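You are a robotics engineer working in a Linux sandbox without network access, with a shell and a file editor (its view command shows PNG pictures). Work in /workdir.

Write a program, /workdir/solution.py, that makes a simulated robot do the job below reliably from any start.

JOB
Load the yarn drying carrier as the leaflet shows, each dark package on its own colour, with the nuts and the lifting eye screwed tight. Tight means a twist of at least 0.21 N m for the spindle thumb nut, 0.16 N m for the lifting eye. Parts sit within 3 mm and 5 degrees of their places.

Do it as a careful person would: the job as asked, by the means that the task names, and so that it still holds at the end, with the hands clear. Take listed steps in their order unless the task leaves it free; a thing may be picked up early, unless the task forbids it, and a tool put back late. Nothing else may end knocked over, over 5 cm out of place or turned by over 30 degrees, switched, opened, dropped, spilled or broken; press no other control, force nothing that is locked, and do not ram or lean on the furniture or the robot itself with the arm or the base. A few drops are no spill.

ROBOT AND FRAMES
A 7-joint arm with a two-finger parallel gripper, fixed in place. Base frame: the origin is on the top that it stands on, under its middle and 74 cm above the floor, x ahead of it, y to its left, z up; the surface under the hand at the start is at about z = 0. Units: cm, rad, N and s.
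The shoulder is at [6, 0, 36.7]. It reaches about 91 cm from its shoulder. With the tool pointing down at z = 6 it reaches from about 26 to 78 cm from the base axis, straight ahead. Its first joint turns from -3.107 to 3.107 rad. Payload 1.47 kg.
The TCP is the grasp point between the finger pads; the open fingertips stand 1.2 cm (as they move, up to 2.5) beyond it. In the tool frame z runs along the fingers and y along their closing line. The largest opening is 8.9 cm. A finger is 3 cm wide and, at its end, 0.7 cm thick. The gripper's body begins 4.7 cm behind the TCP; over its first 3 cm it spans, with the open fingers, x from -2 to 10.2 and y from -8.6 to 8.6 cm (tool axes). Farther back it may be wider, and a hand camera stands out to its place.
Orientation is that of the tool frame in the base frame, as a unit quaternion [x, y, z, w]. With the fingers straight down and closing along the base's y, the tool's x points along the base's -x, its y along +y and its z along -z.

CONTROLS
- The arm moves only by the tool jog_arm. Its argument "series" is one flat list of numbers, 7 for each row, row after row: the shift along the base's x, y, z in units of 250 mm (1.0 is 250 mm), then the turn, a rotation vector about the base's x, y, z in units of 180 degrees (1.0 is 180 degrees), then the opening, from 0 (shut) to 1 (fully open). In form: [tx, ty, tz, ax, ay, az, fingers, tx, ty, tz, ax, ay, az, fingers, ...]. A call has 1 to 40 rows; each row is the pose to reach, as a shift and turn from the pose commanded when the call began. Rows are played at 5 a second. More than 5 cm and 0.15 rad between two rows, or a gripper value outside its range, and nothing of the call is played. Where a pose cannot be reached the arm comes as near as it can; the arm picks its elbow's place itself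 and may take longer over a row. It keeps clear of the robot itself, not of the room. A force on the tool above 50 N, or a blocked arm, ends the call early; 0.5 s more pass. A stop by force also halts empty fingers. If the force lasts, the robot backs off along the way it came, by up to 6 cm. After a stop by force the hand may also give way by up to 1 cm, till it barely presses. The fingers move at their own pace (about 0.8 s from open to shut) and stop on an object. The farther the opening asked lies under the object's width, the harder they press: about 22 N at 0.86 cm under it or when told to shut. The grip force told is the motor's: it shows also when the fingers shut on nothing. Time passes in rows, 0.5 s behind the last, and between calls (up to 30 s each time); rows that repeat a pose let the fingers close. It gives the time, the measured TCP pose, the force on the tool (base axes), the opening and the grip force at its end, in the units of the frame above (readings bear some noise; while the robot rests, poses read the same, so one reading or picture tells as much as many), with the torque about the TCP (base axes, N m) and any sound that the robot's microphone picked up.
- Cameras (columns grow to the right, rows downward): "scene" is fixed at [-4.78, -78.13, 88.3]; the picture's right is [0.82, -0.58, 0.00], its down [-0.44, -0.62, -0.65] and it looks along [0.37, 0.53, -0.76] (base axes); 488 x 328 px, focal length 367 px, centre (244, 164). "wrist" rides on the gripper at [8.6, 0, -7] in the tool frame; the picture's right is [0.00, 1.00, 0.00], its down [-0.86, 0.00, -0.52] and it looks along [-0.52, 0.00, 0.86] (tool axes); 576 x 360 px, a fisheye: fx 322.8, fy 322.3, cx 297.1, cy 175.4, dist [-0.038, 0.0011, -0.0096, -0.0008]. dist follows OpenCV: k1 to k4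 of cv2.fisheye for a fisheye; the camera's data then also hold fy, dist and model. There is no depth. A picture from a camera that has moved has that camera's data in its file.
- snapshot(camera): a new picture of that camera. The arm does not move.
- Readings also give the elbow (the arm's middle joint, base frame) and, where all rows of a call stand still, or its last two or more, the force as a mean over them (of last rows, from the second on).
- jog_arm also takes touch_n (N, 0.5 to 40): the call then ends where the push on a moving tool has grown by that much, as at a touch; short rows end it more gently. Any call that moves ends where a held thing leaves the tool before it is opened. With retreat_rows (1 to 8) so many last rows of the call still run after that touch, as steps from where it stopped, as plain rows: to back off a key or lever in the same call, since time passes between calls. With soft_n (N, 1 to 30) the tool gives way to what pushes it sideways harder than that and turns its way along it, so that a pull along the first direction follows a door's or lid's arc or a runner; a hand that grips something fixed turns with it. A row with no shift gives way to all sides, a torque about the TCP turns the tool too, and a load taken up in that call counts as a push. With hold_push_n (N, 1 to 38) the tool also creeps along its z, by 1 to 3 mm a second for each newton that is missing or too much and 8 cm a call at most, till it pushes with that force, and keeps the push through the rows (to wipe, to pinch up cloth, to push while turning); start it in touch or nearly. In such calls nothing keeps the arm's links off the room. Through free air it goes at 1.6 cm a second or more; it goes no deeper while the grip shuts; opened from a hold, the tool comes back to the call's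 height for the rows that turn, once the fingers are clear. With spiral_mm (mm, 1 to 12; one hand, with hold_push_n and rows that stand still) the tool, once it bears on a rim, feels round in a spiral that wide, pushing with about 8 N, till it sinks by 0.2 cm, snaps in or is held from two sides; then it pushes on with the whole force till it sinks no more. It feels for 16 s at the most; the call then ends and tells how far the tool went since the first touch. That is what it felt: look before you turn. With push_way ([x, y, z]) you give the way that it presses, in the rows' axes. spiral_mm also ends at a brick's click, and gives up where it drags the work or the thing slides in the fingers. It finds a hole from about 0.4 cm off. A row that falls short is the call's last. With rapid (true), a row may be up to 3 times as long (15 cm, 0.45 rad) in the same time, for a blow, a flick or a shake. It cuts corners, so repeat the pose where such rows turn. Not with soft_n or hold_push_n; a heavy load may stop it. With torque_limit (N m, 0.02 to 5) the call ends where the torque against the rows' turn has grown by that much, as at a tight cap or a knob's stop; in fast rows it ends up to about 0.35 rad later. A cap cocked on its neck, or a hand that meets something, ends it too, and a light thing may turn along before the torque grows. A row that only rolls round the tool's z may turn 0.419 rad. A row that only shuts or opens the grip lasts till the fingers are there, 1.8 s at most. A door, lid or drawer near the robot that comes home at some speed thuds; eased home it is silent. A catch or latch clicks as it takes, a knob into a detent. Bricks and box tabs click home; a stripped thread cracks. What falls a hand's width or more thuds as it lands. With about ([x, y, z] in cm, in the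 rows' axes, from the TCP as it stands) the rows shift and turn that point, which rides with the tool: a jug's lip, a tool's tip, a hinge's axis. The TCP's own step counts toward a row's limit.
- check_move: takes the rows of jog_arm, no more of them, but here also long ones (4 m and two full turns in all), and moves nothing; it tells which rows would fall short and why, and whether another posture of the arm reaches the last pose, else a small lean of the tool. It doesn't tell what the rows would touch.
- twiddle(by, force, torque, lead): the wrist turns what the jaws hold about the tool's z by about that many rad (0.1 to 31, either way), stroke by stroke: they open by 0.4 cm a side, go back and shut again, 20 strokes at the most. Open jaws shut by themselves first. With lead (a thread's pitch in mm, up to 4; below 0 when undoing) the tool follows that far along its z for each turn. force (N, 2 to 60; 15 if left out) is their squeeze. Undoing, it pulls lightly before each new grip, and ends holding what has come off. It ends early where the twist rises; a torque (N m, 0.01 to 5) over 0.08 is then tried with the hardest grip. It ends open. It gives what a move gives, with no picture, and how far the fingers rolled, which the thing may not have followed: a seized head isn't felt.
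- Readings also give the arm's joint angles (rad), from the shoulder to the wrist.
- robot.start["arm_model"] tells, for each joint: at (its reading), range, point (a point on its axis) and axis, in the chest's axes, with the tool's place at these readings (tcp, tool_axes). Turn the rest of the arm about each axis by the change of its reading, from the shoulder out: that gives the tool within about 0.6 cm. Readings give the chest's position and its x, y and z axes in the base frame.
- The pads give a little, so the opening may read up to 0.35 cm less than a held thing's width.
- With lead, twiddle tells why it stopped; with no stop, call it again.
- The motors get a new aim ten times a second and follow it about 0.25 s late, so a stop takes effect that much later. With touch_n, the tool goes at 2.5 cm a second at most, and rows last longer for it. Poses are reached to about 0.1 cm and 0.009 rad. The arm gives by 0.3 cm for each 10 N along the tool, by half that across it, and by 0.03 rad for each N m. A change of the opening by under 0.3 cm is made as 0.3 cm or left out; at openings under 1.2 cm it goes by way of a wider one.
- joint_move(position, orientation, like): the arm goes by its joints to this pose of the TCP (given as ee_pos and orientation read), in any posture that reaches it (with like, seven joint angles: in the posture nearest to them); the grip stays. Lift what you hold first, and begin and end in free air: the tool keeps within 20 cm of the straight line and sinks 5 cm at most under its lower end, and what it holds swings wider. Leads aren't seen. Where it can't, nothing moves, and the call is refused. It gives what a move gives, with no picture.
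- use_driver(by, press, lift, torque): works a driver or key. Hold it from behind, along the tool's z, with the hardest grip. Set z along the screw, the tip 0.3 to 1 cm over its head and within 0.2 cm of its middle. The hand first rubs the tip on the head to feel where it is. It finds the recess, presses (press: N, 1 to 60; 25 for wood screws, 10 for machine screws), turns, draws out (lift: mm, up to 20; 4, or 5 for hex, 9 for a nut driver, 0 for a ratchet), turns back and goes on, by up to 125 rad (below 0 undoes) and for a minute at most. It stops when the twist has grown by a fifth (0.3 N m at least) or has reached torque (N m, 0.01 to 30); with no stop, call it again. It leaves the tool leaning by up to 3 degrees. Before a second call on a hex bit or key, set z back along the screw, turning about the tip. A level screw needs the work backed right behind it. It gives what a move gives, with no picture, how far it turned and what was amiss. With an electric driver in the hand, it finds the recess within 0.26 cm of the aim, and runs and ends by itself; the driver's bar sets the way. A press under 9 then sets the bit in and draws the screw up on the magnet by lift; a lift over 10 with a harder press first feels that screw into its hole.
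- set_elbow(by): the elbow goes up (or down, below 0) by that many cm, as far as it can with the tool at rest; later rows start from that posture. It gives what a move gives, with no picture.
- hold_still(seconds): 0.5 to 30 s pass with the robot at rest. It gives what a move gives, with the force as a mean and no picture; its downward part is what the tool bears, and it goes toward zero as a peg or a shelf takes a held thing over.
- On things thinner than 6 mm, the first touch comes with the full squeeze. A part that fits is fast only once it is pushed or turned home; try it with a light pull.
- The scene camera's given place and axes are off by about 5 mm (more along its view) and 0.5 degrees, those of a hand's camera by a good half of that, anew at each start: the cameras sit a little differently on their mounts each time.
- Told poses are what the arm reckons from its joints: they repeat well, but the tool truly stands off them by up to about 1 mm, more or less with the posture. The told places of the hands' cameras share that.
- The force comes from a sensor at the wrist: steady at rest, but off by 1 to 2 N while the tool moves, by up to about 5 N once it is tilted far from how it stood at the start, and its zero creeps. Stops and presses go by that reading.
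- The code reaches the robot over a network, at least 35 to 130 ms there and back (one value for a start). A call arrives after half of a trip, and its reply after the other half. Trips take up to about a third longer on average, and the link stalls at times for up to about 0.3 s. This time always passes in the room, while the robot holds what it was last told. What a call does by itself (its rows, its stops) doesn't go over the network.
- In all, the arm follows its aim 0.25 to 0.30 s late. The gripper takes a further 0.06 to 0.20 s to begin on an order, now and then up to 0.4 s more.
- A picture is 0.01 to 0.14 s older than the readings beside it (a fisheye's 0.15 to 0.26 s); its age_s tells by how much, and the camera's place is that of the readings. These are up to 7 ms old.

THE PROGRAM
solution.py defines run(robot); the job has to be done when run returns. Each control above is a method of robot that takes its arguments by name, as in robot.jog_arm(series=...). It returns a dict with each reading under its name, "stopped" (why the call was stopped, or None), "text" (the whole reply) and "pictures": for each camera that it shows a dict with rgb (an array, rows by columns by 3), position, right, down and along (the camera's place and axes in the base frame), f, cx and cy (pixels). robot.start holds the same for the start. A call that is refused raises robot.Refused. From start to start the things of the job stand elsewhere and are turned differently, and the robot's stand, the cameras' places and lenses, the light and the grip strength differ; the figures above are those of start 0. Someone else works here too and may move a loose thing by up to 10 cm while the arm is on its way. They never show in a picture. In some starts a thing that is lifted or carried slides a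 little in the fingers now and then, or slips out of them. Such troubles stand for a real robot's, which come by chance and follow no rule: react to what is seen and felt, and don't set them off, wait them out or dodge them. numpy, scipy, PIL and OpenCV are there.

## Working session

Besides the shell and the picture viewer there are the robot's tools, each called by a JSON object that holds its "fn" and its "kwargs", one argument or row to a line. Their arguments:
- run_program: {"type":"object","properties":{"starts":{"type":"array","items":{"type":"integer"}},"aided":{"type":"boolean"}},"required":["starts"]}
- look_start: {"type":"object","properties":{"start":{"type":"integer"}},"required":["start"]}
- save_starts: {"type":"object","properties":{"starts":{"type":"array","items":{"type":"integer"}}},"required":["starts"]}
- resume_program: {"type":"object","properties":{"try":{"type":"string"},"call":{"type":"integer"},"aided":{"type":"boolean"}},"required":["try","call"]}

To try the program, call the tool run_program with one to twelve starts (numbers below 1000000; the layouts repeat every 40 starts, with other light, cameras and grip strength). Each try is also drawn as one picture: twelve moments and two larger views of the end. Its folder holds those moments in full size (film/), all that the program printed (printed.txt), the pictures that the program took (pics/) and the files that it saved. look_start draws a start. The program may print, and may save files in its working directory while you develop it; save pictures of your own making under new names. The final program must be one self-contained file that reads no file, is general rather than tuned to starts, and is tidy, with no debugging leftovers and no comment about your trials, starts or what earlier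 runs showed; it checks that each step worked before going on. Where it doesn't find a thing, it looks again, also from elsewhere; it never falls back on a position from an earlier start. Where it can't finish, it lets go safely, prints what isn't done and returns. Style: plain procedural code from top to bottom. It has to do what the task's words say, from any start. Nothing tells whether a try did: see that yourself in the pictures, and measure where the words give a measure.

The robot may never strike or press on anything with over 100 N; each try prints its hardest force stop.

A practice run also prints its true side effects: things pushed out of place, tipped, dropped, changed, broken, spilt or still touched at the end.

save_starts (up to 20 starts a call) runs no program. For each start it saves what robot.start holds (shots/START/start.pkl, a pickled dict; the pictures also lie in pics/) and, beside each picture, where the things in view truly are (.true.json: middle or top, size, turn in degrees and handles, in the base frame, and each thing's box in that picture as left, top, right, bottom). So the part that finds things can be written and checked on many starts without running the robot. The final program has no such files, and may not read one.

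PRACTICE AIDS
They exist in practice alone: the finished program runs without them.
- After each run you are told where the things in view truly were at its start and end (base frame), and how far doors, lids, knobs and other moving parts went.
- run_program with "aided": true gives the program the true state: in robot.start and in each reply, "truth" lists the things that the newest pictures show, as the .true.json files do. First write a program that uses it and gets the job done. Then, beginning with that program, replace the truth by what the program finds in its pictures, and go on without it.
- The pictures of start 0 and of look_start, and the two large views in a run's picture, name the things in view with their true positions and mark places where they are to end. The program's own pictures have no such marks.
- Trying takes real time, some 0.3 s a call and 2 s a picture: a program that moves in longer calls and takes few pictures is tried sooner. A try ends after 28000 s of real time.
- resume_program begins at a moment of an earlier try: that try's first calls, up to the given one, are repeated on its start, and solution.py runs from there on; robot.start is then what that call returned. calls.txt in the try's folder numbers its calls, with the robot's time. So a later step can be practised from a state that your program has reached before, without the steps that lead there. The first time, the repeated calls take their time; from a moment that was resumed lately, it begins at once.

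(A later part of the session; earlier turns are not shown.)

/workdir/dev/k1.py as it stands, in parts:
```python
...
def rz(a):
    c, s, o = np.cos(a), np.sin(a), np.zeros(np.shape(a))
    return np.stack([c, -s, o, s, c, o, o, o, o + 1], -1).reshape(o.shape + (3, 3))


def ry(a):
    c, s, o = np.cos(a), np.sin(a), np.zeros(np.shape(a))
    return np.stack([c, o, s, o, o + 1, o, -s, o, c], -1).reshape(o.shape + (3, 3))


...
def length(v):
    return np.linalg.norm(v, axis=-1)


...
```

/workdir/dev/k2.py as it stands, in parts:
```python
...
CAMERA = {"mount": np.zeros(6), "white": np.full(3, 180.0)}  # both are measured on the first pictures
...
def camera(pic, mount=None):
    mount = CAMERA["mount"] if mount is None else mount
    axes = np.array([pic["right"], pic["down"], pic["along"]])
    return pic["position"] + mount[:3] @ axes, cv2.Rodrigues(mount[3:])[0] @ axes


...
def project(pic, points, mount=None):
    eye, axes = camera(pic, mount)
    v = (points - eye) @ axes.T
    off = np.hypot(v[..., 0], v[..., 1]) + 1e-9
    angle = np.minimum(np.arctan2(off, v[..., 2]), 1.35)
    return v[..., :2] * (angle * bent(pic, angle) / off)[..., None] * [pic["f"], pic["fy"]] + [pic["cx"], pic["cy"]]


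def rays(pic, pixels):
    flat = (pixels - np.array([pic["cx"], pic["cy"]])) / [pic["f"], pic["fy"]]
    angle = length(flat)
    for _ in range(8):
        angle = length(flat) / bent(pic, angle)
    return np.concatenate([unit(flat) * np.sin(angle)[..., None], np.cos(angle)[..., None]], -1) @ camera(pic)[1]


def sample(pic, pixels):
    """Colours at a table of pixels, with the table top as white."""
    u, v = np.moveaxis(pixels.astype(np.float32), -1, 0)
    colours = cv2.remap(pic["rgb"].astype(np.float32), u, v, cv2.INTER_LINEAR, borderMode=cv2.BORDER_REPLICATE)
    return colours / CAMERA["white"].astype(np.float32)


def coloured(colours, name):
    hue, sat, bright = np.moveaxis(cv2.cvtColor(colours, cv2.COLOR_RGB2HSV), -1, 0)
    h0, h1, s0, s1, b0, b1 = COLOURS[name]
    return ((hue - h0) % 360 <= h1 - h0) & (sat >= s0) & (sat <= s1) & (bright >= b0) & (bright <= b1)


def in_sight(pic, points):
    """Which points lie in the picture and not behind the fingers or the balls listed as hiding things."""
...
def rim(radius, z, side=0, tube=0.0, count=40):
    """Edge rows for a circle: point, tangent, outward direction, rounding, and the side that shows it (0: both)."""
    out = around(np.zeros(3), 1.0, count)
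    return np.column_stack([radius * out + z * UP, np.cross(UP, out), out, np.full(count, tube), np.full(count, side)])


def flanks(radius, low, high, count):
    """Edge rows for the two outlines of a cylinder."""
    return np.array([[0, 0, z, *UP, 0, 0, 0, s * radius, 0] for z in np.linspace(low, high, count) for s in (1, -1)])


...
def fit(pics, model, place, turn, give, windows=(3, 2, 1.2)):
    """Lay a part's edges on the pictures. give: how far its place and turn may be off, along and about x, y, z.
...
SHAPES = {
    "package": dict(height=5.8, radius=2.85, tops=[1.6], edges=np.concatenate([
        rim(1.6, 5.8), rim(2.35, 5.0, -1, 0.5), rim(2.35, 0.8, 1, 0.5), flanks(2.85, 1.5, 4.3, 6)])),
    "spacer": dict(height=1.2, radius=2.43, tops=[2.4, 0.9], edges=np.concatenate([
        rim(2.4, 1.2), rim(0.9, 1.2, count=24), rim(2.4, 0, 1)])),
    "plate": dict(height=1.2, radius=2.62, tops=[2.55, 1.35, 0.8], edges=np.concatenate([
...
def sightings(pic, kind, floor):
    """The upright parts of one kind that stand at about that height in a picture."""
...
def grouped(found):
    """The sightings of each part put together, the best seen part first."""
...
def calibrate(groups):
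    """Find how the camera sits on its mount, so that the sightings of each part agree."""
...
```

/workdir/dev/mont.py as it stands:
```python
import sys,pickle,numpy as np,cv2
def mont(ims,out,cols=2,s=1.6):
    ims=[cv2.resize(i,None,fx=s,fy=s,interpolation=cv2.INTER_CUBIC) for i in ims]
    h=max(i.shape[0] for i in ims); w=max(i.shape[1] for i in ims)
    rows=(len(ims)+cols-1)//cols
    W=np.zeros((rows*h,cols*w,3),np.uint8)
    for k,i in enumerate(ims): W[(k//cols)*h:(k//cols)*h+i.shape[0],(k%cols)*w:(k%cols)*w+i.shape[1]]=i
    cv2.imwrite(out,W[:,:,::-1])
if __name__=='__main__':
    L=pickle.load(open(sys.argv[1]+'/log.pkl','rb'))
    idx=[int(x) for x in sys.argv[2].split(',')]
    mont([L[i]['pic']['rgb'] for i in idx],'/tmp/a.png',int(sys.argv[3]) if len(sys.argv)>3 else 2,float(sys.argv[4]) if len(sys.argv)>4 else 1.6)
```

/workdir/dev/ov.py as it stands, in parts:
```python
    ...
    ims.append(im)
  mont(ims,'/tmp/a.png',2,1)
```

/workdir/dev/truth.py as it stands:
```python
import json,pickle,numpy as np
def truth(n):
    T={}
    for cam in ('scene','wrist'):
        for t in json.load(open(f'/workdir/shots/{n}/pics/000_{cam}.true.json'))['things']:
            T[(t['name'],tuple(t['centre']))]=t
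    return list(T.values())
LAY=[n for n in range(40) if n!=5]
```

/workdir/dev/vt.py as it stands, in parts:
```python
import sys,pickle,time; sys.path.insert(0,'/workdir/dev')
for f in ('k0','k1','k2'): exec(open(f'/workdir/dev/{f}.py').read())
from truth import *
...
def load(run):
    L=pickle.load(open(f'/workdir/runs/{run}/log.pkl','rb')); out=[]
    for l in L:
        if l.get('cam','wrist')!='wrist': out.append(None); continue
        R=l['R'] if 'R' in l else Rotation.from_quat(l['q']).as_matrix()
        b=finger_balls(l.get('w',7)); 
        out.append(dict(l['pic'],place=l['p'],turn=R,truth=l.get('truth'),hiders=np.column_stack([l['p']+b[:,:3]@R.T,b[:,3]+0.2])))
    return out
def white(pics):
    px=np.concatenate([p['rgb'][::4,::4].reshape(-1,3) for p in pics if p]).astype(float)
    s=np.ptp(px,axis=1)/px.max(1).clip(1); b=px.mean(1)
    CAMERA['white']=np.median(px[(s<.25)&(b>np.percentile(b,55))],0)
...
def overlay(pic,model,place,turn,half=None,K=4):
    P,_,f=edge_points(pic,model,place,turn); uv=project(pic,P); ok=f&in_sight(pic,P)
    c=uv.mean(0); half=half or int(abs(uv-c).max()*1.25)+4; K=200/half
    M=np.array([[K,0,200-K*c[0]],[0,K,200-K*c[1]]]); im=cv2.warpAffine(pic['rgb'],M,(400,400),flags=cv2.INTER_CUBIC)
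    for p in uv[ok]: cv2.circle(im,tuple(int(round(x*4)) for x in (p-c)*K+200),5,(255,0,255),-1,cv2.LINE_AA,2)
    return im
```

{"fn": "run_program", "kwargs": {
  "starts": [1,2,3,4,6,7,8,9,10,11,14,23],
  "aided": true
}}

```text
start 1: the program ran to its end; ended at 58 s after 40 calls; force stops 0; side effects: none; picture: runs/014_start1/film.png
truly, at the start (base frame, cm): drying carrier middle [26.6, 18.9, 9.2], turned -86.0 degrees; red yarn package middle [41.3, 42.8, 3.5], turned 114.0 degrees; pink yarn package middle [17.1, 51.4, 3.5], turned 28.0 degrees; package spacer middle [37.5, 1.0, 1.1], turned -89.0 degrees; top plate middle [28.0, 0.8, 1.1], turned -89.0 degrees; green yarn package middle [20.1, 38.0, 3.4], turned -88.0 degrees; yellow yarn package middle [29.6, 38.3, 3.4], turned -88.0 degrees; package spacer middle [37.6, -7.2, 1.1], turned -89.0 degrees; top plate middle [28.1, -7.4, 1.1], turned -89.0 degrees; blue yarn package middle [25.1, 56.0, 3.5], turned 89.0 degrees; white yarn package middle [38.5, 54.7, 3.4], turned -88.0 degrees; package spacer middle [37.7, -15.4, 1.1], turned -89.0 degrees; top plate middle [28.2, -15.6, 1.1], turned -89.0 degrees; spindle thumb nut middle [18.5, 0.7, 1.4], turned -89.0 degrees; spindle thumb nut middle [20.7, -8.1, 1.4], turned -153.0 degrees; spindle thumb nut middle [20.5, -17.1, 1.4], turned 84.0 degrees
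truly, at the end (base frame, cm): drying carrier middle [26.6, 18.9, 9.2], turned -86.0 degrees; red yarn package middle [41.3, 42.8, 3.5], turned 114.0 degrees; pink yarn package middle [17.1, 51.4, 3.5], turned 28.0 degrees; package spacer middle [37.5, 1.0, 1.1], turned -89.0 degrees; top plate middle [28.0, 0.8, 1.1], turned -89.0 degrees; green yarn package middle [20.1, 38.0, 3.4], turned -88.0 degrees; yellow yarn package middle [29.6, 38.3, 3.4], turned -88.0 degrees; package spacer middle [37.6, -7.2, 1.1], turned -89.0 degrees; top plate middle [28.1, -7.4, 1.1], turned -89.0 degrees; blue yarn package middle [25.1, 56.0, 3.5], turned 89.0 degrees; white yarn package middle [38.5, 54.7, 3.4], turned -88.0 degrees; package spacer middle [37.7, -15.4, 1.1], turned -89.0 degrees; top plate middle [28.2, -15.6, 1.1], turned -89.0 degrees; spindle thumb nut middle [18.5, 0.7, 1.4], turned -89.0 degrees; spindle thumb nut middle [20.7, -8.1, 1.4], turned -153.0 degrees; spindle thumb nut middle [20.5, -17.1, 1.4], turned 84.0 degrees

start 2: the program ran to its end; ended at 56 s after 39 calls; force stops 0; side effects: none; picture: runs/014_start2/film.png
truly, at the start (base frame, cm): drying carrier middle [26.6, 13.3, 9.2], turned -85.0 degrees; red yarn package middle [38.7, 38.0, 3.4], turned 59.0 degrees; pink yarn package middle [20.5, 50.3, 3.4], turned -89.0 degrees; package spacer middle [39.5, -4.8, 1.1], turned -90.0 degrees; top plate middle [30.0, -4.8, 1.1], turned -90.0 degrees; green yarn package middle [26.3, 35.5, 3.4], turned -79.0 degrees; yellow yarn package middle [27.5, 52.8, 3.5], turned -1.0 degrees; package spacer middle [39.5, -13.0, 1.1], turned -90.0 degrees; top plate middle [30.0, -13.0, 1.1], turned -90.0 degrees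; blue yarn package middle [29.1, 44.4, 3.4], turned 75.0 degrees; white yarn package middle [39.5, 50.6, 3.4], turned -89.0 degrees; package spacer middle [36.9, -33.9, 0.6], turned 16.0 degrees; top plate middle [27.3, -33.7, 0.6], turned -168.0 degrees; spindle thumb nut middle [20.5, -4.8, 1.4], turned -90.0 degrees; spindle thumb nut middle [22.5, -12.1, 1.4], turned 134.0 degrees; spindle thumb nut middle [20.5, -21.2, 1.4], turned -90.0 degrees
truly, at the end (base frame, cm): drying carrier middle [26.6, 13.3, 9.2], turned -85.0 degrees; red yarn package middle [38.7, 38.0, 3.4], turned 59.0 degrees; pink yarn package middle [20.5, 50.3, 3.4], turned -89.0 degrees; package spacer middle [39.5, -4.8, 1.1], turned -90.0 degrees; top plate middle [30.0, -4.8, 1.1], turned -90.0 degrees; green yarn package middle [26.3, 35.5, 3.4], turned -79.0 degrees; yellow yarn package middle [27.5, 52.8, 3.5], turned -1.0 degrees; package spacer middle [39.5, -13.0, 1.1], turned -90.0 degrees; top plate middle [30.0, -13.0, 1.1], turned -90.0 degrees; blue yarn package middle [29.1, 44.4, 3.4], turned 75.0 degrees; white yarn package middle [39.5, 50.6, 3.4], turned -89.0 degrees; package spacer middle [36.9, -33.9, 0.6], turned 16.0 degrees; top plate middle [27.3, -33.7, 0.6], turned -168.0 degrees; spindle thumb nut middle [20.5, -4.8, 1.4], turned -90.0 degrees; spindle thumb nut middle [22.5, -12.1, 1.4], turned 134.0 degrees; spindle thumb nut middle [20.5, -21.2, 1.4], turned -90.0 degrees

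start 3: the program ran to its end; ended at 57 s after 39 calls; force stops 0; side effects: none; picture: runs/014_start3/film.png
truly, at the start (base frame, cm): drying carrier middle [25.4, 19.8, 9.2], turned -85.0 degrees; red yarn package middle [40.8, 42.6, 3.5], turned 90.0 degrees; pink yarn package middle [20.7, 55.5, 3.4], turned -94.0 degrees; package spacer middle [39.1, 1.0, 1.1], turned -92.0 degrees; top plate middle [29.6, 1.2, 1.1], turned -92.0 degrees; green yarn package middle [18.9, 44.7, 3.4], turned 1.0 degrees; yellow yarn package middle [28.9, 47.0, 3.4], turned -99.0 degrees; package spacer middle [38.9, -7.2, 1.1], turned -92.0 degrees; top plate middle [29.4, -7.0, 1.1], turned -92.0 degrees; blue yarn package middle [30.2, 54.8, 3.4], turned -94.0 degrees; white yarn package middle [39.7, 54.1, 3.4], turned -94.0 degrees; package spacer middle [26.0, -27.5, 0.6], turned 34.0 degrees; top plate middle [33.0, -15.6, 1.1], turned -104.0 degrees; spindle thumb nut middle [20.1, 1.5, 1.4], turned -92.0 degrees; spindle thumb nut middle [20.0, -9.8, 1.4], turned -5.0 degrees; spindle thumb nut middle [19.7, -14.9, 1.4], turned -92.0 degrees
truly, at the end (base frame, cm): drying carrier middle [25.4, 19.8, 9.2], turned -85.0 degrees; red yarn package middle [40.8, 42.6, 3.5], turned 90.0 degrees; pink yarn package middle [20.7, 55.5, 3.4], turned -94.0 degrees; package spacer middle [39.1, 1.0, 1.1], turned -92.0 degrees; top plate middle [29.6, 1.2, 1.1], turned -92.0 degrees; green yarn package middle [18.9, 44.7, 3.4], turned 1.0 degrees; yellow yarn package middle [28.9, 47.0, 3.4], turned -99.0 degrees; package spacer middle [38.9, -7.2, 1.1], turned -92.0 degrees; top plate middle [29.4, -7.0, 1.1], turned -92.0 degrees; blue yarn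 package middle [30.2, 54.8, 3.4], turned -94.0 degrees; white yarn package middle [39.7, 54.1, 3.4], turned -94.0 degrees; package spacer middle [26.0, -27.5, 0.6], turned 34.0 degrees; top plate middle [33.0, -15.6, 1.1], turned -104.0 degrees; spindle thumb nut middle [20.1, 1.5, 1.4], turned -92.0 degrees; spindle thumb nut middle [20.0, -9.8, 1.4], turned -5.0 degrees; spindle thumb nut middle [19.7, -14.9, 1.4], turned -92.0 degrees

start 4: the program ran to its end; ended at 62 s after 40 calls; force stops 0; side effects: none; picture: runs/014_start4/film.png
truly, at the start (base frame, cm): drying carrier middle [24.3, 22.6, 9.2], turned -88.0 degrees; red yarn package middle [37.4, 42.5, 3.4], turned -95.0 degrees; pink yarn package middle [23.4, 51.8, 3.4], turned 113.0 degrees; package spacer middle [36.5, 6.7, 1.1], turned -97.0 degrees; top plate middle [29.1, -25.2, 0.6], turned 112.0 degrees; green yarn package middle [18.4, 44.2, 3.4], turned -95.0 degrees; yellow yarn package middle [27.9, 43.4, 3.4], turned -95.0 degrees; package spacer middle [39.0, -20.9, 0.6], turned -130.0 degrees; top plate middle [30.0, -3.0, 1.1], turned -90.0 degrees; blue yarn package middle [24.3, 61.5, 3.4], turned -143.0 degrees; white yarn package middle [41.1, 61.0, 3.6], turned -152.0 degrees; package spacer middle [39.5, -11.2, 1.1], turned -90.0 degrees; top plate middle [30.0, -11.2, 1.1], turned -90.0 degrees; spindle thumb nut middle [23.1, 7.9, 1.4], turned -138.0 degrees; spindle thumb nut middle [20.8, -6.8, 1.4], turned 3.0 degrees; spindle thumb nut middle [22.6, -1.1, 1.4], turned -66.0 degrees
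truly, at the end (base frame, cm): drying carrier middle [24.3, 22.6, 9.2], turned -88.0 degrees; red yarn package middle [37.4, 42.5, 3.4], turned -95.0 degrees; pink yarn package middle [23.4, 51.8, 3.4], turned 113.0 degrees; package spacer middle [36.5, 6.7, 1.1], turned -97.0 degrees; top plate middle [29.1, -25.2, 0.6], turned 112.0 degrees; green yarn package middle [18.4, 44.2, 3.4], turned -95.0 degrees; yellow yarn package middle [27.9, 43.4, 3.4], turned -95.0 degrees; package spacer middle [39.0, -20.9, 0.6], turned -130.0 degrees; top plate middle [30.0, -3.0, 1.1], turned -90.0 degrees; blue yarn package middle [24.3, 61.5, 3.4], turned -143.0 degrees; white yarn package middle [41.1, 61.0, 3.6], turned -152.0 degrees; package spacer middle [39.5, -11.2, 1.1], turned -90.0 degrees; top plate middle [30.0, -11.2, 1.1], turned -90.0 degrees; spindle thumb nut middle [23.1, 7.9, 1.4], turned -138.0 degrees; spindle thumb nut middle [20.8, -6.8, 1.4], turned 3.0 degrees; spindle thumb nut middle [22.6, -1.1, 1.4], turned -66.0 degrees

start 6: the program ran to its end; ended at 64 s after 41 calls; force stops 0; side effects: none; picture: runs/014_start6/film.png
truly, at the start (base frame, cm): drying carrier middle [26.9, 7.8, 9.2], turned -87.0 degrees; red yarn package middle [49.8, 39.9, 2.9], turned 72.0 degrees; pink yarn package middle [19.8, 39.4, 3.4], turned 157.0 degrees; package spacer middle [38.3, -14.2, 1.1], turned 163.0 degrees; top plate middle [26.9, -15.2, 1.1], turned 36.0 degrees; green yarn package middle [20.5, 28.0, 3.4], turned -90.0 degrees; yellow yarn package middle [30.0, 28.0, 3.4], turned -90.0 degrees; package spacer middle [34.2, -40.0, 0.6], turned -24.0 degrees; top plate middle [26.8, -24.0, 1.1], turned -159.0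 degrees; blue yarn package middle [30.0, 44.0, 3.4], turned -90.0 degrees; white yarn package middle [39.5, 44.0, 3.4], turned -90.0 degrees; package spacer middle [39.5, -26.2, 1.1], turned -90.0 degrees; top plate middle [26.2, -35.4, 0.6], turned 15.0 degrees; spindle thumb nut middle [20.5, -9.8, 1.4], turned -90.0 degrees; spindle thumb nut middle [20.5, -18.0, 1.4], turned -90.0 degrees; spindle thumb nut middle [20.5, -26.2, 1.4], turned -90.0 degrees
truly, at the end (base frame, cm): drying carrier middle [26.9, 7.8, 9.2], turned -87.0 degrees; red yarn package middle [49.8, 39.9, 2.9], turned 72.0 degrees; pink yarn package middle [19.8, 39.4, 3.4], turned 157.0 degrees; package spacer middle [38.3, -14.2, 1.1], turned 163.0 degrees; top plate middle [26.9, -15.2, 1.1], turned 36.0 degrees; green yarn package middle [20.5, 28.0, 3.4], turned -90.0 degrees; yellow yarn package middle [30.0, 28.0, 3.4], turned -90.0 degrees; package spacer middle [34.2, -40.0, 0.6], turned -24.0 degrees; top plate middle [26.8, -24.0, 1.1], turned -159.0 degrees; blue yarn package middle [30.0, 44.0, 3.4], turned -90.0 degrees; white yarn package middle [39.5, 44.0, 3.4], turned -90.0 degrees; package spacer middle [39.5, -26.2, 1.1], turned -90.0 degrees; top plate middle [26.2, -35.4, 0.6], turned 15.0 degrees; spindle thumb nut middle [20.5, -9.8, 1.4], turned -90.0 degrees; spindle thumb nut middle [20.5, -18.0, 1.4], turned -90.0 degrees; spindle thumb nut middle [20.5, -26.2, 1.4], turned -90.0 degrees

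start 7: the program ran to its end; ended at 61 s after 40 calls; force stops 0; side effects: none; picture: runs/014_start7/film.png
truly, at the start (base frame, cm): drying carrier middle [26.7, 23.6, 9.2], turned -85.0 degrees; red yarn package middle [49.0, 52.9, 2.9], turned 86.0 degrees; pink yarn package middle [21.3, 51.7, 3.4], turned -41.0 degrees; package spacer middle [39.5, 5.2, 1.1], turned -90.0 degrees; top plate middle [30.0, 5.2, 1.1], turned -90.0 degrees; green yarn package middle [20.5, 43.1, 3.4], turned -90.0 degrees; yellow yarn package middle [30.0, 43.0, 3.4], turned -90.0 degrees; package spacer middle [37.5, -23.4, 0.6], turned -34.0 degrees; top plate middle [34.5, -2.8, 1.1], turned -53.0 degrees; blue yarn package middle [30.0, 59.0, 3.4], turned -90.0 degrees; white yarn package middle [41.5, 61.8, 3.7], turned 17.0 degrees; package spacer middle [39.5, -11.2, 1.1], turned -90.0 degrees; top plate middle [25.7, -20.3, 0.6], turned 117.0 degrees; spindle thumb nut middle [20.5, 5.2, 1.4], turned -90.0 degrees; spindle thumb nut middle [22.6, -1.1, 1.4], turned -100.0 degrees; spindle thumb nut middle [32.5, -12.1, 1.4], turned -175.0 degrees
truly, at the end (base frame, cm): drying carrier middle [26.7, 23.6, 9.2], turned -85.0 degrees; red yarn package middle [49.0, 52.9, 2.9], turned 86.0 degrees; pink yarn package middle [21.3, 51.7, 3.4], turned -41.0 degrees; package spacer middle [39.5, 5.2, 1.1], turned -90.0 degrees; top plate middle [30.0, 5.2, 1.1], turned -90.0 degrees; green yarn package middle [20.5, 43.1, 3.4], turned -90.0 degrees; yellow yarn package middle [30.0, 43.0, 3.4], turned -90.0 degrees; package spacer middle [37.5, -23.4, 0.6], turned -34.0 degrees; top plate middle [34.5, -2.8, 1.1], turned -53.0 degrees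; blue yarn package middle [30.0, 59.0, 3.4], turned -90.0 degrees; white yarn package middle [41.5, 61.8, 3.7], turned 17.0 degrees; package spacer middle [39.5, -11.2, 1.1], turned -90.0 degrees; top plate middle [25.7, -20.3, 0.6], turned 117.0 degrees; spindle thumb nut middle [20.5, 5.2, 1.4], turned -90.0 degrees; spindle thumb nut middle [22.6, -1.1, 1.4], turned -100.0 degrees; spindle thumb nut middle [32.5, -12.1, 1.4], turned -175.0 degrees

start 8: the program ran to its end; ended at 57 s after 39 calls; force stops 0; side effects: none; picture: runs/014_start8/film.png
truly, at the start (base frame, cm): drying carrier middle [27.3, 23.7, 9.2], turned -97.0 degrees; red yarn package middle [40.1, 45.8, 3.4], turned -87.0 degrees; pink yarn package middle [20.5, 61.0, 3.4], turned -87.0 degrees; package spacer middle [39.5, 5.2, 1.1], turned -90.0 degrees; top plate middle [30.0, 5.2, 1.1], turned -90.0 degrees; green yarn package middle [19.0, 49.2, 3.5], turned -16.0 degrees; yellow yarn package middle [27.1, 53.2, 3.4], turned 11.0 degrees; package spacer middle [39.5, -3.0, 1.1], turned -90.0 degrees; top plate middle [30.0, -3.0, 1.1], turned -90.0 degrees; blue yarn package middle [30.0, 61.4, 3.4], turned -87.0 degrees; white yarn package middle [39.4, 61.8, 3.4], turned -87.0 degrees; package spacer middle [37.7, -21.6, 0.6], turned 164.0 degrees; top plate middle [27.4, -20.7, 0.6], turned -48.0 degrees; spindle thumb nut middle [22.4, 5.6, 1.4], turned 22.0 degrees; spindle thumb nut middle [22.5, -0.5, 1.4], turned 176.0 degrees; spindle thumb nut middle [20.5, -11.2, 1.4], turned -90.0 degrees
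truly, at the end (base frame, cm): drying carrier middle [27.3, 23.7, 9.2], turned -97.0 degrees; red yarn package middle [40.1, 45.8, 3.4], turned -87.0 degrees; pink yarn package middle [20.5, 61.0, 3.4], turned -87.0 degrees; package spacer middle [39.5, 5.2, 1.1], turned -90.0 degrees; top plate middle [30.0, 5.2, 1.1], turned -90.0 degrees; green yarn package middle [19.0, 49.2, 3.5], turned -16.0 degrees; yellow yarn package middle [27.1, 53.2, 3.4], turned 11.0 degrees; package spacer middle [39.5, -3.0, 1.1], turned -90.0 degrees; top plate middle [30.0, -3.0, 1.1], turned -90.0 degrees; blue yarn package middle [30.0, 61.4, 3.4], turned -87.0 degrees; white yarn package middle [39.4, 61.8, 3.4], turned -87.0 degrees; package spacer middle [37.7, -21.6, 0.6], turned 164.0 degrees; top plate middle [27.4, -20.7, 0.6], turned -48.0 degrees; spindle thumb nut middle [22.4, 5.6, 1.4], turned 22.0 degrees; spindle thumb nut middle [22.5, -0.5, 1.4], turned 176.0 degrees; spindle thumb nut middle [20.5, -11.2, 1.4], turned -90.0 degrees

start 9: the program ran to its end; ended at 51 s after 39 calls; force stops 0; side effects: none; picture: runs/014_start9/film.png
truly, at the start (base frame, cm): drying carrier middle [25.5, -7.1, 9.2], turned -88.0 degrees; red yarn package middle [41.7, 16.6, 3.5], turned 31.0 degrees; pink yarn package middle [23.0, 25.7, 3.4], turned -88.0 degrees; package spacer middle [34.9, -54.2, 0.6], turned 32.0 degrees; top plate middle [30.0, -24.8, 1.1], turned -90.0 degrees; green yarn package middle [20.6, 13.1, 3.4], turned -90.0 degrees; yellow yarn package middle [33.1, 11.2, 3.4], turned -106.0 degrees; package spacer middle [39.5, -33.0, 1.1], turned -90.0 degrees; top plate middle [30.0, -33.0, 1.1], turned -90.0 degrees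; blue yarn package middle [30.0, 29.0, 3.4], turned -90.0 degrees; white yarn package middle [36.9, 25.1, 3.7], turned 44.0 degrees; package spacer middle [39.5, -41.2, 1.1], turned -90.0 degrees; top plate middle [24.4, -55.1, 0.6], turned -77.0 degrees; spindle thumb nut middle [23.3, -26.5, 1.4], turned -143.0 degrees; spindle thumb nut middle [20.5, -33.0, 1.4], turned -90.0 degrees; spindle thumb nut middle [22.5, -41.8, 1.4], turned 60.0 degrees
truly, at the end (base frame, cm): drying carrier middle [25.5, -7.1, 9.2], turned -88.0 degrees; red yarn package middle [41.7, 16.6, 3.5], turned 31.0 degrees; pink yarn package middle [23.0, 25.7, 3.4], turned -88.0 degrees; package spacer middle [34.9, -54.2, 0.6], turned 32.0 degrees; top plate middle [30.0, -24.8, 1.1], turned -90.0 degrees; green yarn package middle [20.6, 13.1, 3.4], turned -90.0 degrees; yellow yarn package middle [33.1, 11.2, 3.4], turned -106.0 degrees; package spacer middle [39.5, -33.0, 1.1], turned -90.0 degrees; top plate middle [30.0, -33.0, 1.1], turned -90.0 degrees; blue yarn package middle [30.0, 29.0, 3.4], turned -90.0 degrees; white yarn package middle [36.9, 25.1, 3.7], turned 44.0 degrees; package spacer middle [39.5, -41.2, 1.1], turned -90.0 degrees; top plate middle [24.4, -55.1, 0.6], turned -77.0 degrees; spindle thumb nut middle [23.3, -26.5, 1.4], turned -143.0 degrees; spindle thumb nut middle [20.5, -33.0, 1.4], turned -90.0 degrees; spindle thumb nut middle [22.5, -41.8, 1.4], turned 60.0 degrees

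start 10: the program ran to its end; ended at 60 s after 39 calls; force stops 0; side effects: none; picture: runs/014_start10/film.png
truly, at the start (base frame, cm): drying carrier middle [25.1, 13.3, 9.2], turned -88.0 degrees; red yarn package middle [39.0, 36.2, 3.4], turned -4.0 degrees; pink yarn package middle [21.5, 50.1, 3.4], turned -95.0 degrees; package spacer middle [39.5, -4.8, 1.1], turned -90.0 degrees; top plate middle [30.0, -4.8, 1.1], turned -90.0 degrees; green yarn package middle [20.2, 34.2, 3.4], turned -95.0 degrees; yellow yarn package middle [27.2, 41.6, 3.4], turned -127.0 degrees; package spacer middle [39.5, -13.0, 1.1], turned -90.0 degrees; top plate middle [26.2, -31.4, 0.6], turned 79.0 degrees; blue yarn package middle [31.0, 49.3, 3.4], turned -95.0 degrees; white yarn package middle [40.4, 48.5, 3.4], turned -95.0 degrees; package spacer middle [39.5, -21.2, 1.1], turned -90.0 degrees; top plate middle [37.3, -33.0, 0.6], turned -19.0 degrees; spindle thumb nut middle [23.4, -3.8, 1.4], turned -142.0 degrees; spindle thumb nut middle [21.7, -10.9, 1.4], turned 102.0 degrees; spindle thumb nut middle [20.5, -21.2, 1.4], turned -90.0 degrees
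truly, at the end (base frame, cm): drying carrier middle [25.1, 13.3, 9.2], turned -88.0 degrees; red yarn package middle [39.0, 36.2, 3.4], turned -4.0 degrees; pink yarn package middle [21.5, 50.1, 3.4], turned -95.0 degrees; package spacer middle [39.5, -4.8, 1.1], turned -90.0 degrees; top plate middle [30.0, -4.8, 1.1], turned -90.0 degrees; green yarn package middle [20.2, 34.2, 3.4], turned -95.0 degrees; yellow yarn package middle [27.2, 41.6, 3.4], turned -127.0 degrees; package spacer middle [39.5, -13.0, 1.1], turned -90.0 degrees; top plate middle [26.2, -31.4, 0.6], turned 79.0 degrees; blue yarn package middle [31.0, 49.3, 3.4], turned -95.0 degrees; white yarn package middle [40.4, 48.5, 3.4], turned -95.0 degrees; package spacer middle [39.5, -21.2, 1.1], turned -90.0 degrees; top plate middle [37.3, -33.0, 0.6], turned -19.0 degrees; spindle thumb nut middle [23.4, -3.8, 1.4], turned -142.0 degrees; spindle thumb nut middle [21.7, -10.9, 1.4], turned 102.0 degrees; spindle thumb nut middle [20.5, -21.2, 1.4], turned -90.0 degrees

start 11: the program ran to its end; ended at 59 s after 40 calls; force stops 0; side effects: none; picture: runs/014_start11/film.png
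truly, at the start (base frame, cm): drying carrier middle [32.9, 14.3, 9.2], turned -180.0 degrees; red yarn package middle [37.4, 30.2, 3.6], turned -93.0 degrees; pink yarn package middle [20.5, 49.0, 3.4], turned -90.0 degrees; package spacer middle [39.5, -4.8, 1.1], turned -90.0 degrees; top plate middle [30.0, -4.8, 1.1], turned -90.0 degrees; green yarn package middle [19.6, 36.4, 3.4], turned -27.0 degrees; yellow yarn package middle [30.0, 33.0, 3.4], turned -90.0 degrees; package spacer middle [39.5, -13.0, 1.1], turned -90.0 degrees; top plate middle [31.8, -17.8, 1.1], turned -65.0 degrees; blue yarn package middle [30.6, 44.3, 3.4], turned -134.0 degrees; white yarn package middle [39.5, 49.0, 3.4], turned -90.0 degrees; package spacer middle [27.5, -30.8, 0.6], turned 59.0 degrees; top plate middle [38.0, -31.3, 0.6], turned -17.0 degrees; spindle thumb nut middle [23.0, -4.1, 1.4], turned -4.0 degrees; spindle thumb nut middle [20.5, -13.0, 1.4], turned -90.0 degrees; spindle thumb nut middle [22.3, -22.4, 1.4], turned -117.0 degrees
truly, at the end (base frame, cm): drying carrier middle [32.9, 14.3, 9.2], turned -180.0 degrees; red yarn package middle [37.4, 30.2, 3.6], turned -93.0 degrees; pink yarn package middle [20.5, 49.0, 3.4], turned -90.0 degrees; package spacer middle [39.5, -4.8, 1.1], turned -90.0 degrees; top plate middle [30.0, -4.8, 1.1], turned -90.0 degrees; green yarn package middle [19.6, 36.4, 3.4], turned -27.0 degrees; yellow yarn package middle [30.0, 33.0, 3.4], turned -90.0 degrees; package spacer middle [39.5, -13.0, 1.1], turned -90.0 degrees; top plate middle [31.8, -17.8, 1.1], turned -65.0 degrees; blue yarn package middle [30.6, 44.3, 3.4], turned -134.0 degrees; white yarn package middle [39.5, 49.0, 3.4], turned -90.0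 degrees; package spacer middle [27.5, -30.8, 0.6], turned 59.0 degrees; top plate middle [38.0, -31.3, 0.6], turned -17.0 degrees; spindle thumb nut middle [23.0, -4.1, 1.4], turned -4.0 degrees; spindle thumb nut middle [20.5, -13.0, 1.4], turned -90.0 degrees; spindle thumb nut middle [22.3, -22.4, 1.4], turned -117.0 degrees

start 14: the program ran to its end; ended at 57 s after 39 calls; force stops 0; side effects: none; picture: runs/014_start14/film.png
truly, at the start (base frame, cm): drying carrier middle [39.2, -3.7, 9.2], turned -39.0 degrees; red yarn package middle [58.3, 2.5, 3.4], turned -135.0 degrees; pink yarn package middle [55.1, 17.2, 3.4], turned 39.0 degrees; package spacer middle [3.3, -30.2, 0.6], turned 112.0 degrees; top plate middle [8.2, -44.0, 0.6], turned 136.0 degrees; green yarn package middle [44.9, 15.9, 3.4], turned -135.0 degrees; yellow yarn package middle [51.6, 9.2, 3.4], turned -135.0 degrees; package spacer middle [25.8, -30.0, 1.1], turned -135.0 degrees; top plate middle [22.5, -23.5, 1.1], turned -159.0 degrees; blue yarn package middle [66.7, 19.5, 3.5], turned -32.0 degrees; white yarn package middle [70.0, 10.2, 3.5], turned -28.0 degrees; package spacer middle [20.0, -35.8, 1.1], turned -135.0 degrees; top plate middle [13.3, -29.1, 1.1], turned -135.0 degrees; spindle thumb nut middle [18.2, -10.8, 1.4], turned -135.0 degrees; spindle thumb nut middle [12.4, -16.6, 1.4], turned -135.0 degrees; lifting eye middle [51.4, 21.4, 1.4], turned 162.0 degrees
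truly, at the end (base frame, cm): drying carrier middle [39.2, -3.7, 9.2], turned -39.0 degrees; red yarn package middle [58.3, 2.5, 3.4], turned -135.0 degrees; pink yarn package middle [55.1, 17.2, 3.4], turned 39.0 degrees; package spacer middle [3.3, -30.2, 0.6], turned 112.0 degrees; top plate middle [8.2, -44.0, 0.6], turned 136.0 degrees; green yarn package middle [44.9, 15.9, 3.4], turned -135.0 degrees; yellow yarn package middle [51.6, 9.2, 3.4], turned -135.0 degrees; package spacer middle [25.8, -30.0, 1.1], turned -135.0 degrees; top plate middle [22.5, -23.5, 1.1], turned -159.0 degrees; blue yarn package middle [66.7, 19.5, 3.5], turned -32.0 degrees; white yarn package middle [70.0, 10.2, 3.5], turned -28.0 degrees; package spacer middle [20.0, -35.8, 1.1], turned -135.0 degrees; top plate middle [13.3, -29.1, 1.1], turned -135.0 degrees; spindle thumb nut middle [18.2, -10.8, 1.4], turned -135.0 degrees; spindle thumb nut middle [12.4, -16.6, 1.4], turned -135.0 degrees; spindle thumb nut middle [8.5, -21.4, 1.4], turned -12.0 degrees

start 23: the program ran to its end; ended at 65 s after 41 calls; force stops 0; side effects: none; picture: runs/014_start23/film.png
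truly, at the start (base frame, cm): drying carrier middle [26.0, 8.3, 9.2], turned -94.0 degrees; red yarn package middle [38.9, 30.0, 3.4], turned -86.0 degrees; pink yarn package middle [18.9, 44.7, 3.4], turned -86.0 degrees; package spacer middle [39.5, -9.8, 1.1], turned -90.0 degrees; top plate middle [30.0, -9.8, 1.1], turned -90.0 degrees; green yarn package middle [20.0, 28.7, 3.4], turned -86.0 degrees; yellow yarn package middle [29.4, 29.3, 3.4], turned -86.0 degrees; package spacer middle [39.5, -18.0, 1.1], turned -90.0 degrees; top plate middle [32.4, -21.6, 1.1], turned -163.0 degrees; blue yarn package middle [28.4, 45.3, 3.4], turned -86.0 degrees; white yarn package middle [37.9, 45.9, 3.4], turned -86.0 degrees; package spacer middle [37.6, -38.7, 0.6], turned -147.0 degrees; top plate middle [25.2, -33.8, 0.6], turned -3.0 degrees; spindle thumb nut middle [25.3, -3.6, 1.8], turned -7.0 degrees; spindle thumb nut middle [20.5, -18.0, 1.4], turned -90.0 degrees; spindle thumb nut middle [21.6, -23.7, 1.4], turned -156.0 degrees
truly, at the end (base frame, cm): drying carrier middle [26.0, 8.3, 9.2], turned -94.0 degrees; red yarn package middle [38.9, 30.0, 3.4], turned -86.0 degrees; pink yarn package middle [18.9, 44.7, 3.4], turned -86.0 degrees; package spacer middle [39.5, -9.8, 1.1], turned -90.0 degrees; top plate middle [30.0, -9.8, 1.1], turned -90.0 degrees; green yarn package middle [20.0, 28.7, 3.4], turned -86.0 degrees; yellow yarn package middle [29.4, 29.3, 3.4], turned -86.0 degrees; package spacer middle [39.5, -18.0, 1.1], turned -90.0 degrees; top plate middle [32.4, -21.6, 1.1], turned -163.0 degrees; blue yarn package middle [28.4, 45.3, 3.4], turned -86.0 degrees; white yarn package middle [37.9, 45.9, 3.4], turned -86.0 degrees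; package spacer middle [37.6, -38.7, 0.6], turned -147.0 degrees; top plate middle [25.2, -33.8, 0.6], turned -3.0 degrees; spindle thumb nut middle [25.3, -3.6, 1.8], turned -7.0 degrees; spindle thumb nut middle [20.5, -18.0, 1.4], turned -90.0 degrees; spindle thumb nut middle [21.6, -23.7, 1.4], turned -156.0 degrees
```

```bash
cd /workdir; cat > /tmp/m.py <<'E'
exec(open('/workdir/dev/vt.py').read())
ims=[]
for n in [1,2,3,4,6,7,8,9,10,11,14,23]:
    p=load(f'014_start{n}')[int(sys.argv[1])]; im=p['rgb'][:300,110:480].copy(); cv2.putText(im,str(n),(5,25),0,1,(255,0,0),2); ims.append(im)
mont(ims,'/tmp/a.png',4,1.3)
E
python3 /tmp/m.py 9
```

```text
(no output)
```

View /tmp/a.png

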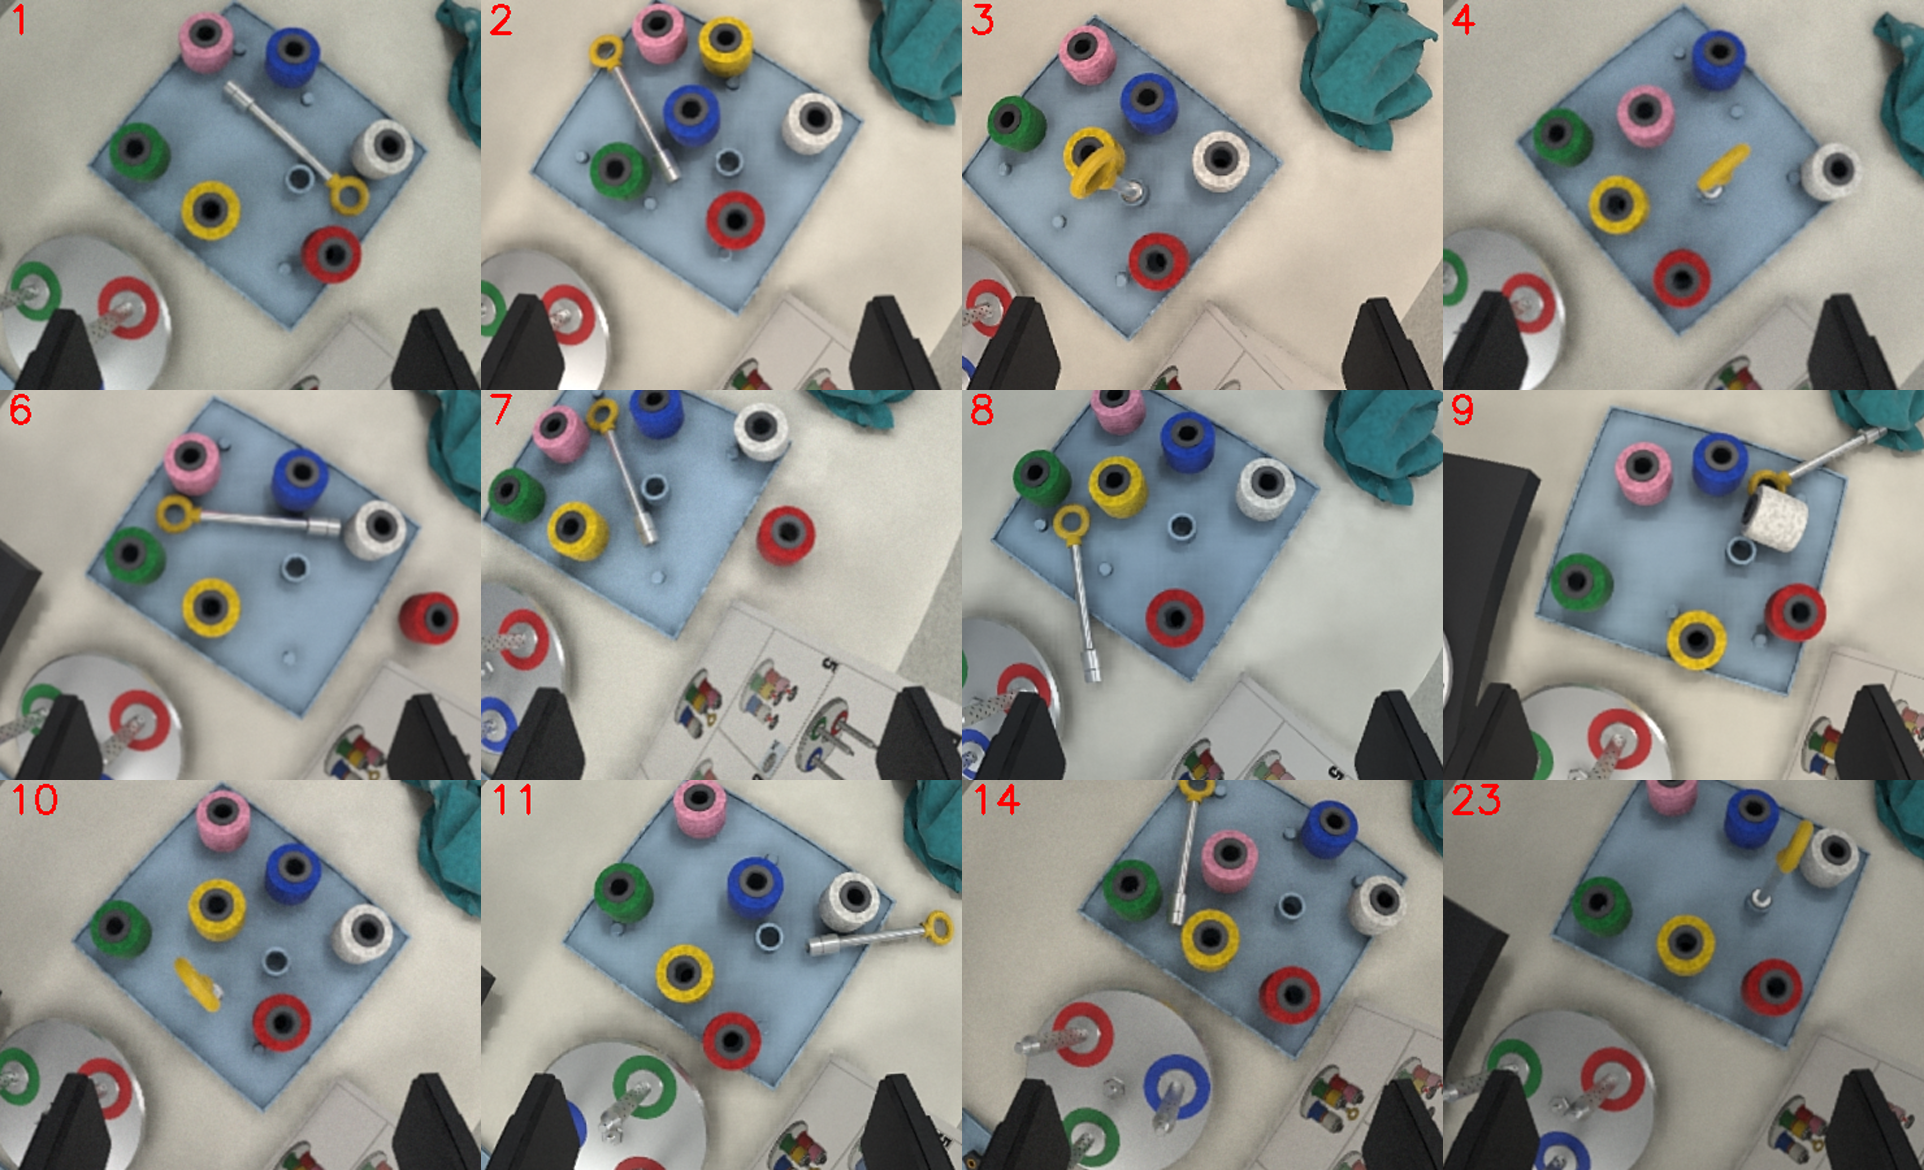

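```bash
cd /workdir; cat > dev/k2b.py <<'E'


# The lifting eye, about the middle of its ring: z runs up the rod, y through the ring.
EYE_FOOT = 17.75
RING = np.array([[np.sin(a), 0, np.cos(a)] for a in np.linspace(-2.5, 2.5, 22)])
EYE_EDGES = np.concatenate(
    [np.column_stack([1.75 * RING, np.cross([0, 1, 0], RING), RING, np.full(22, tube), np.zeros(22)]) for tube in (0.5, -0.5)]
    + [flanks(0.8, -3.2, -2.5, 3), flanks(0.6, -13.5, -4.2, 14), flanks(1.0, -17.4, -14.4, 6), rim(1.0, -14.05, -1, count=16)])
EYE_BALLS = np.array([[*p, 0.6] for p in 1.75 * RING[::3]] + [[0, 0, z, 1.0] for z in np.linspace(-16.75, -2.75, 8)])


def blobs(pic, name, least, most):
    """Rays to the patches of one colour, and the angle that each spans."""
    mask = coloured(pic["rgb"].astype(np.float32) / CAMERA["white"].astype(np.float32), name)
    _, _, stats, middles = cv2.connectedComponentsWithStats(mask.astype(np.uint8))
    keep = (stats[:, 4] > least) & (stats[:, 4] < most)
    return rays(pic, middles[keep]), stats[keep, 2:4].max(1) / pic["f"]


def crossings(pics, name, small, large):
    """Points above the table where patches of that colour and size are seen from two sides, the best agreed first."""
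    lines = [(camera(pic)[0], ray, span) for pic in pics for ray, span in zip(*blobs(pic, name, 25, 9000))]
    points = []
    for i, (a, u, span) in enumerate(lines):
        for b, v, other_span in lines[:i]:
            if length(a - b) > 4 and u @ v < 0.99:
                s, t = np.linalg.lstsq(np.column_stack([u, -v]), b - a, rcond=None)[0]
                if length(a + s * u - b - t * v) < 0.9 and all(small < w < large for w in (s * span, t * other_span)):
                    points.append((a + s * u + b + t * v) / 2)
    points, found = np.array([p for p in points if -0.5 < p[2] < 21]).reshape(-1, 3), []
    while len(points) and len(found) < 8:
        near = length(points[:, None] - points) < 1.5
        best = near[np.argmax(near.sum(1))]
        found.append(np.median(points[best], 0))
        points = points[~best]
    return found


def fit_eye(pics, place, turn, give):
    """Lay the eye on the pictures, from its ring on down the rod."""
    for reach, windows in ((-7, (5, 3)), (-12, (3, 2)), (-20, (3, 2, 1.2))):
        place, turn, quality = fit(pics, EYE_EDGES[EYE_EDGES[:, 2] > reach], place, turn, give, windows)
    return place, turn, quality


def eye_in(pics):
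    """The lifting eye, standing, leaning or lying, or None."""
    yellow = np.concatenate([1.75 * RING, [[x, 0, -2.9] for x in (-0.4, 0, 0.4)] * 2])
    bare = np.concatenate([2.9 * RING[::2], [[0, 0, 0]] * 4, [[0, 0, -4.6]] * 2])
    headings, rolls = (g.ravel() for g in np.meshgrid(np.arange(24) * np.pi / 12, np.arange(12) * np.pi / 12))
    best = dict(quality=0.0)
    for point in crossings(pics, "yellow", 3.0, 8.0):
        lean = 0.0 if point[2] > 16.3 else np.arccos((point[2] - 1.4) / 16.5)
        turns = rz(headings) @ ry(lean) @ rz(rolls)
        places = point + 0.5 * turns[:, :, 2]
        seen = [pic for pic in pics if in_sight(pic, point[None])[0]]
        score = sum(sign * coloured(sample(pic, project(pic, places[:, None] + spots @ turns.transpose(0, 2, 1))), "yellow").mean(1)
                    for pic in seen for sign, spots in ((1, yellow), (-1, bare))) / max(len(seen), 1)
        for i in np.argsort(-score)[:3] if seen else []:
            if score[i] > 0.3:
                place, turn, quality = fit_eye(seen, places[i], turns[i], [1, 1, 1] + [0.2 if lean else 0.03] * 2 + [0.3])
                if quality > best["quality"]:
                    best = dict(kind="eye", name="eye", place=place, turn=turn, quality=quality, score=score[i])
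    return best if best["quality"] > 0.45 else None
E
sed -i "s/for f in ('k0','k1','k2')/for f in ('k0','k1','k2','k2b')/" dev/vt.py
cat >> dev/vt.py <<'E'
import os
def prepared(run):
    pics=load(run); white(pics); f=f'/workdir/runs/{run}/cal.pkl'
    if not os.path.exists(f):
        CAMERA['mount']=np.zeros(6)
        F=[s for p in pics for k in SHAPES for s in sightings(p,k,3.0 if k=='seat' else .4)]
        G=grouped(F); calibrate(G)
        for s in F: s['pic']=[i for i,p in enumerate(pics) if p is s['pic']][0]
        pickle.dump((CAMERA['mount'],G),open(f,'wb'))
    CAMERA['mount'],G=pickle.load(open(f,'rb'))
    for g in G:
        for s in g: s['pic']=pics[s['pic']]
    return pics,G
SURV=[f'014_start{n}' for n in [1,2,3,4,6,7,8,9,10,11,14,23]]
E
cat > /tmp/t2.py <<'E'
exec(open('/workdir/dev/vt.py').read())
ims=[]
for r in SURV[int(sys.argv[1])::2]:
    pics,G=prepared(r); t0=time.time(); e=eye_in(pics)
    if e is None: print(r,'none',crossings(pics,'yellow',3,8)); continue
    print(r,'%.1fs'%(time.time()-t0),e['place'],'foot',e['place']-EYE_FOOT*e['turn'][:,2],'n',e['turn'][:,1],'q %.2f s %.2f'%(e['quality'],e['score']))
    ims.append(overlay(pics[10],EYE_EDGES,e['place'],e['turn']))
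mont(ims,f'/tmp/a{sys.argv[1]}.png',3,1.2)
E
(python3 /tmp/t2.py 0 > /tmp/o0 2>&1 & python3 /tmp/t2.py 1 > /tmp/o1 2>&1; wait); cat /tmp/o0 /tmp/o1
```

```text
014_start1 1.9s [39.39 49.13  0.83] foot [21.9  50.92  3.27] n [0.14 0.01 0.99] q 0.58 s 0.82
014_start3 1.8s [34.47 46.68 18.42] foot [34.48 46.35  0.68] n [ 0.99 -0.11  0.  ] q 0.62 s 0.47
014_start6 3.8s [20.81 34.09  1.43] foot [36.26 42.8   2.2 ] n [ 0.18 -0.4   0.9 ] q 0.63 s 0.72
014_start8 1.6s [24.24 47.25  1.39] foot [36.98 34.91  2.14] n [0.23 0.3  0.92] q 0.68 s 0.79
014_start10 1.2s [31.83 34.66 18.99] foot [32.03 33.77  1.27] n [ 0.23  0.97 -0.05] q 0.50 s 0.44
014_start14 2.3s [53.81 28.57  1.68] foot [48.03 11.81  2.33] n [ 0.32 -0.08  0.94] q 0.72 s 0.71
014_start2 1.6s [15.39 46.06  1.95] foot [30.58 36.96  3.18] n [0.06 0.23 0.97] q 0.68 s 0.89
014_start4 1.2s [33.3  51.09 18.36] foot [33.12 50.73  0.61] n [-0.99  0.11  0.01] q 0.58 s 0.57
014_start7 1.1s [23.03 56.34  1.73] foot [38.07 47.73  5.53] n [-0.21  0.06  0.98] q 0.53 s 0.62
014_start9 2.9s [35.36 28.88  3.17] foot [47.44 41.48 -0.04] n [-0.48  0.62  0.62] q 0.51 s 0.40
014_start11 3.2s [51.3  55.5   0.56] foot [37.75 44.69  4.39] n [0.2  0.09 0.97] q 0.66 s 0.85
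014_start23 1.7s [33.73 37.61 17.92] foot [33.47 37.49  0.17] n [-1.   -0.04  0.01] q 0.63 s 0.54
```

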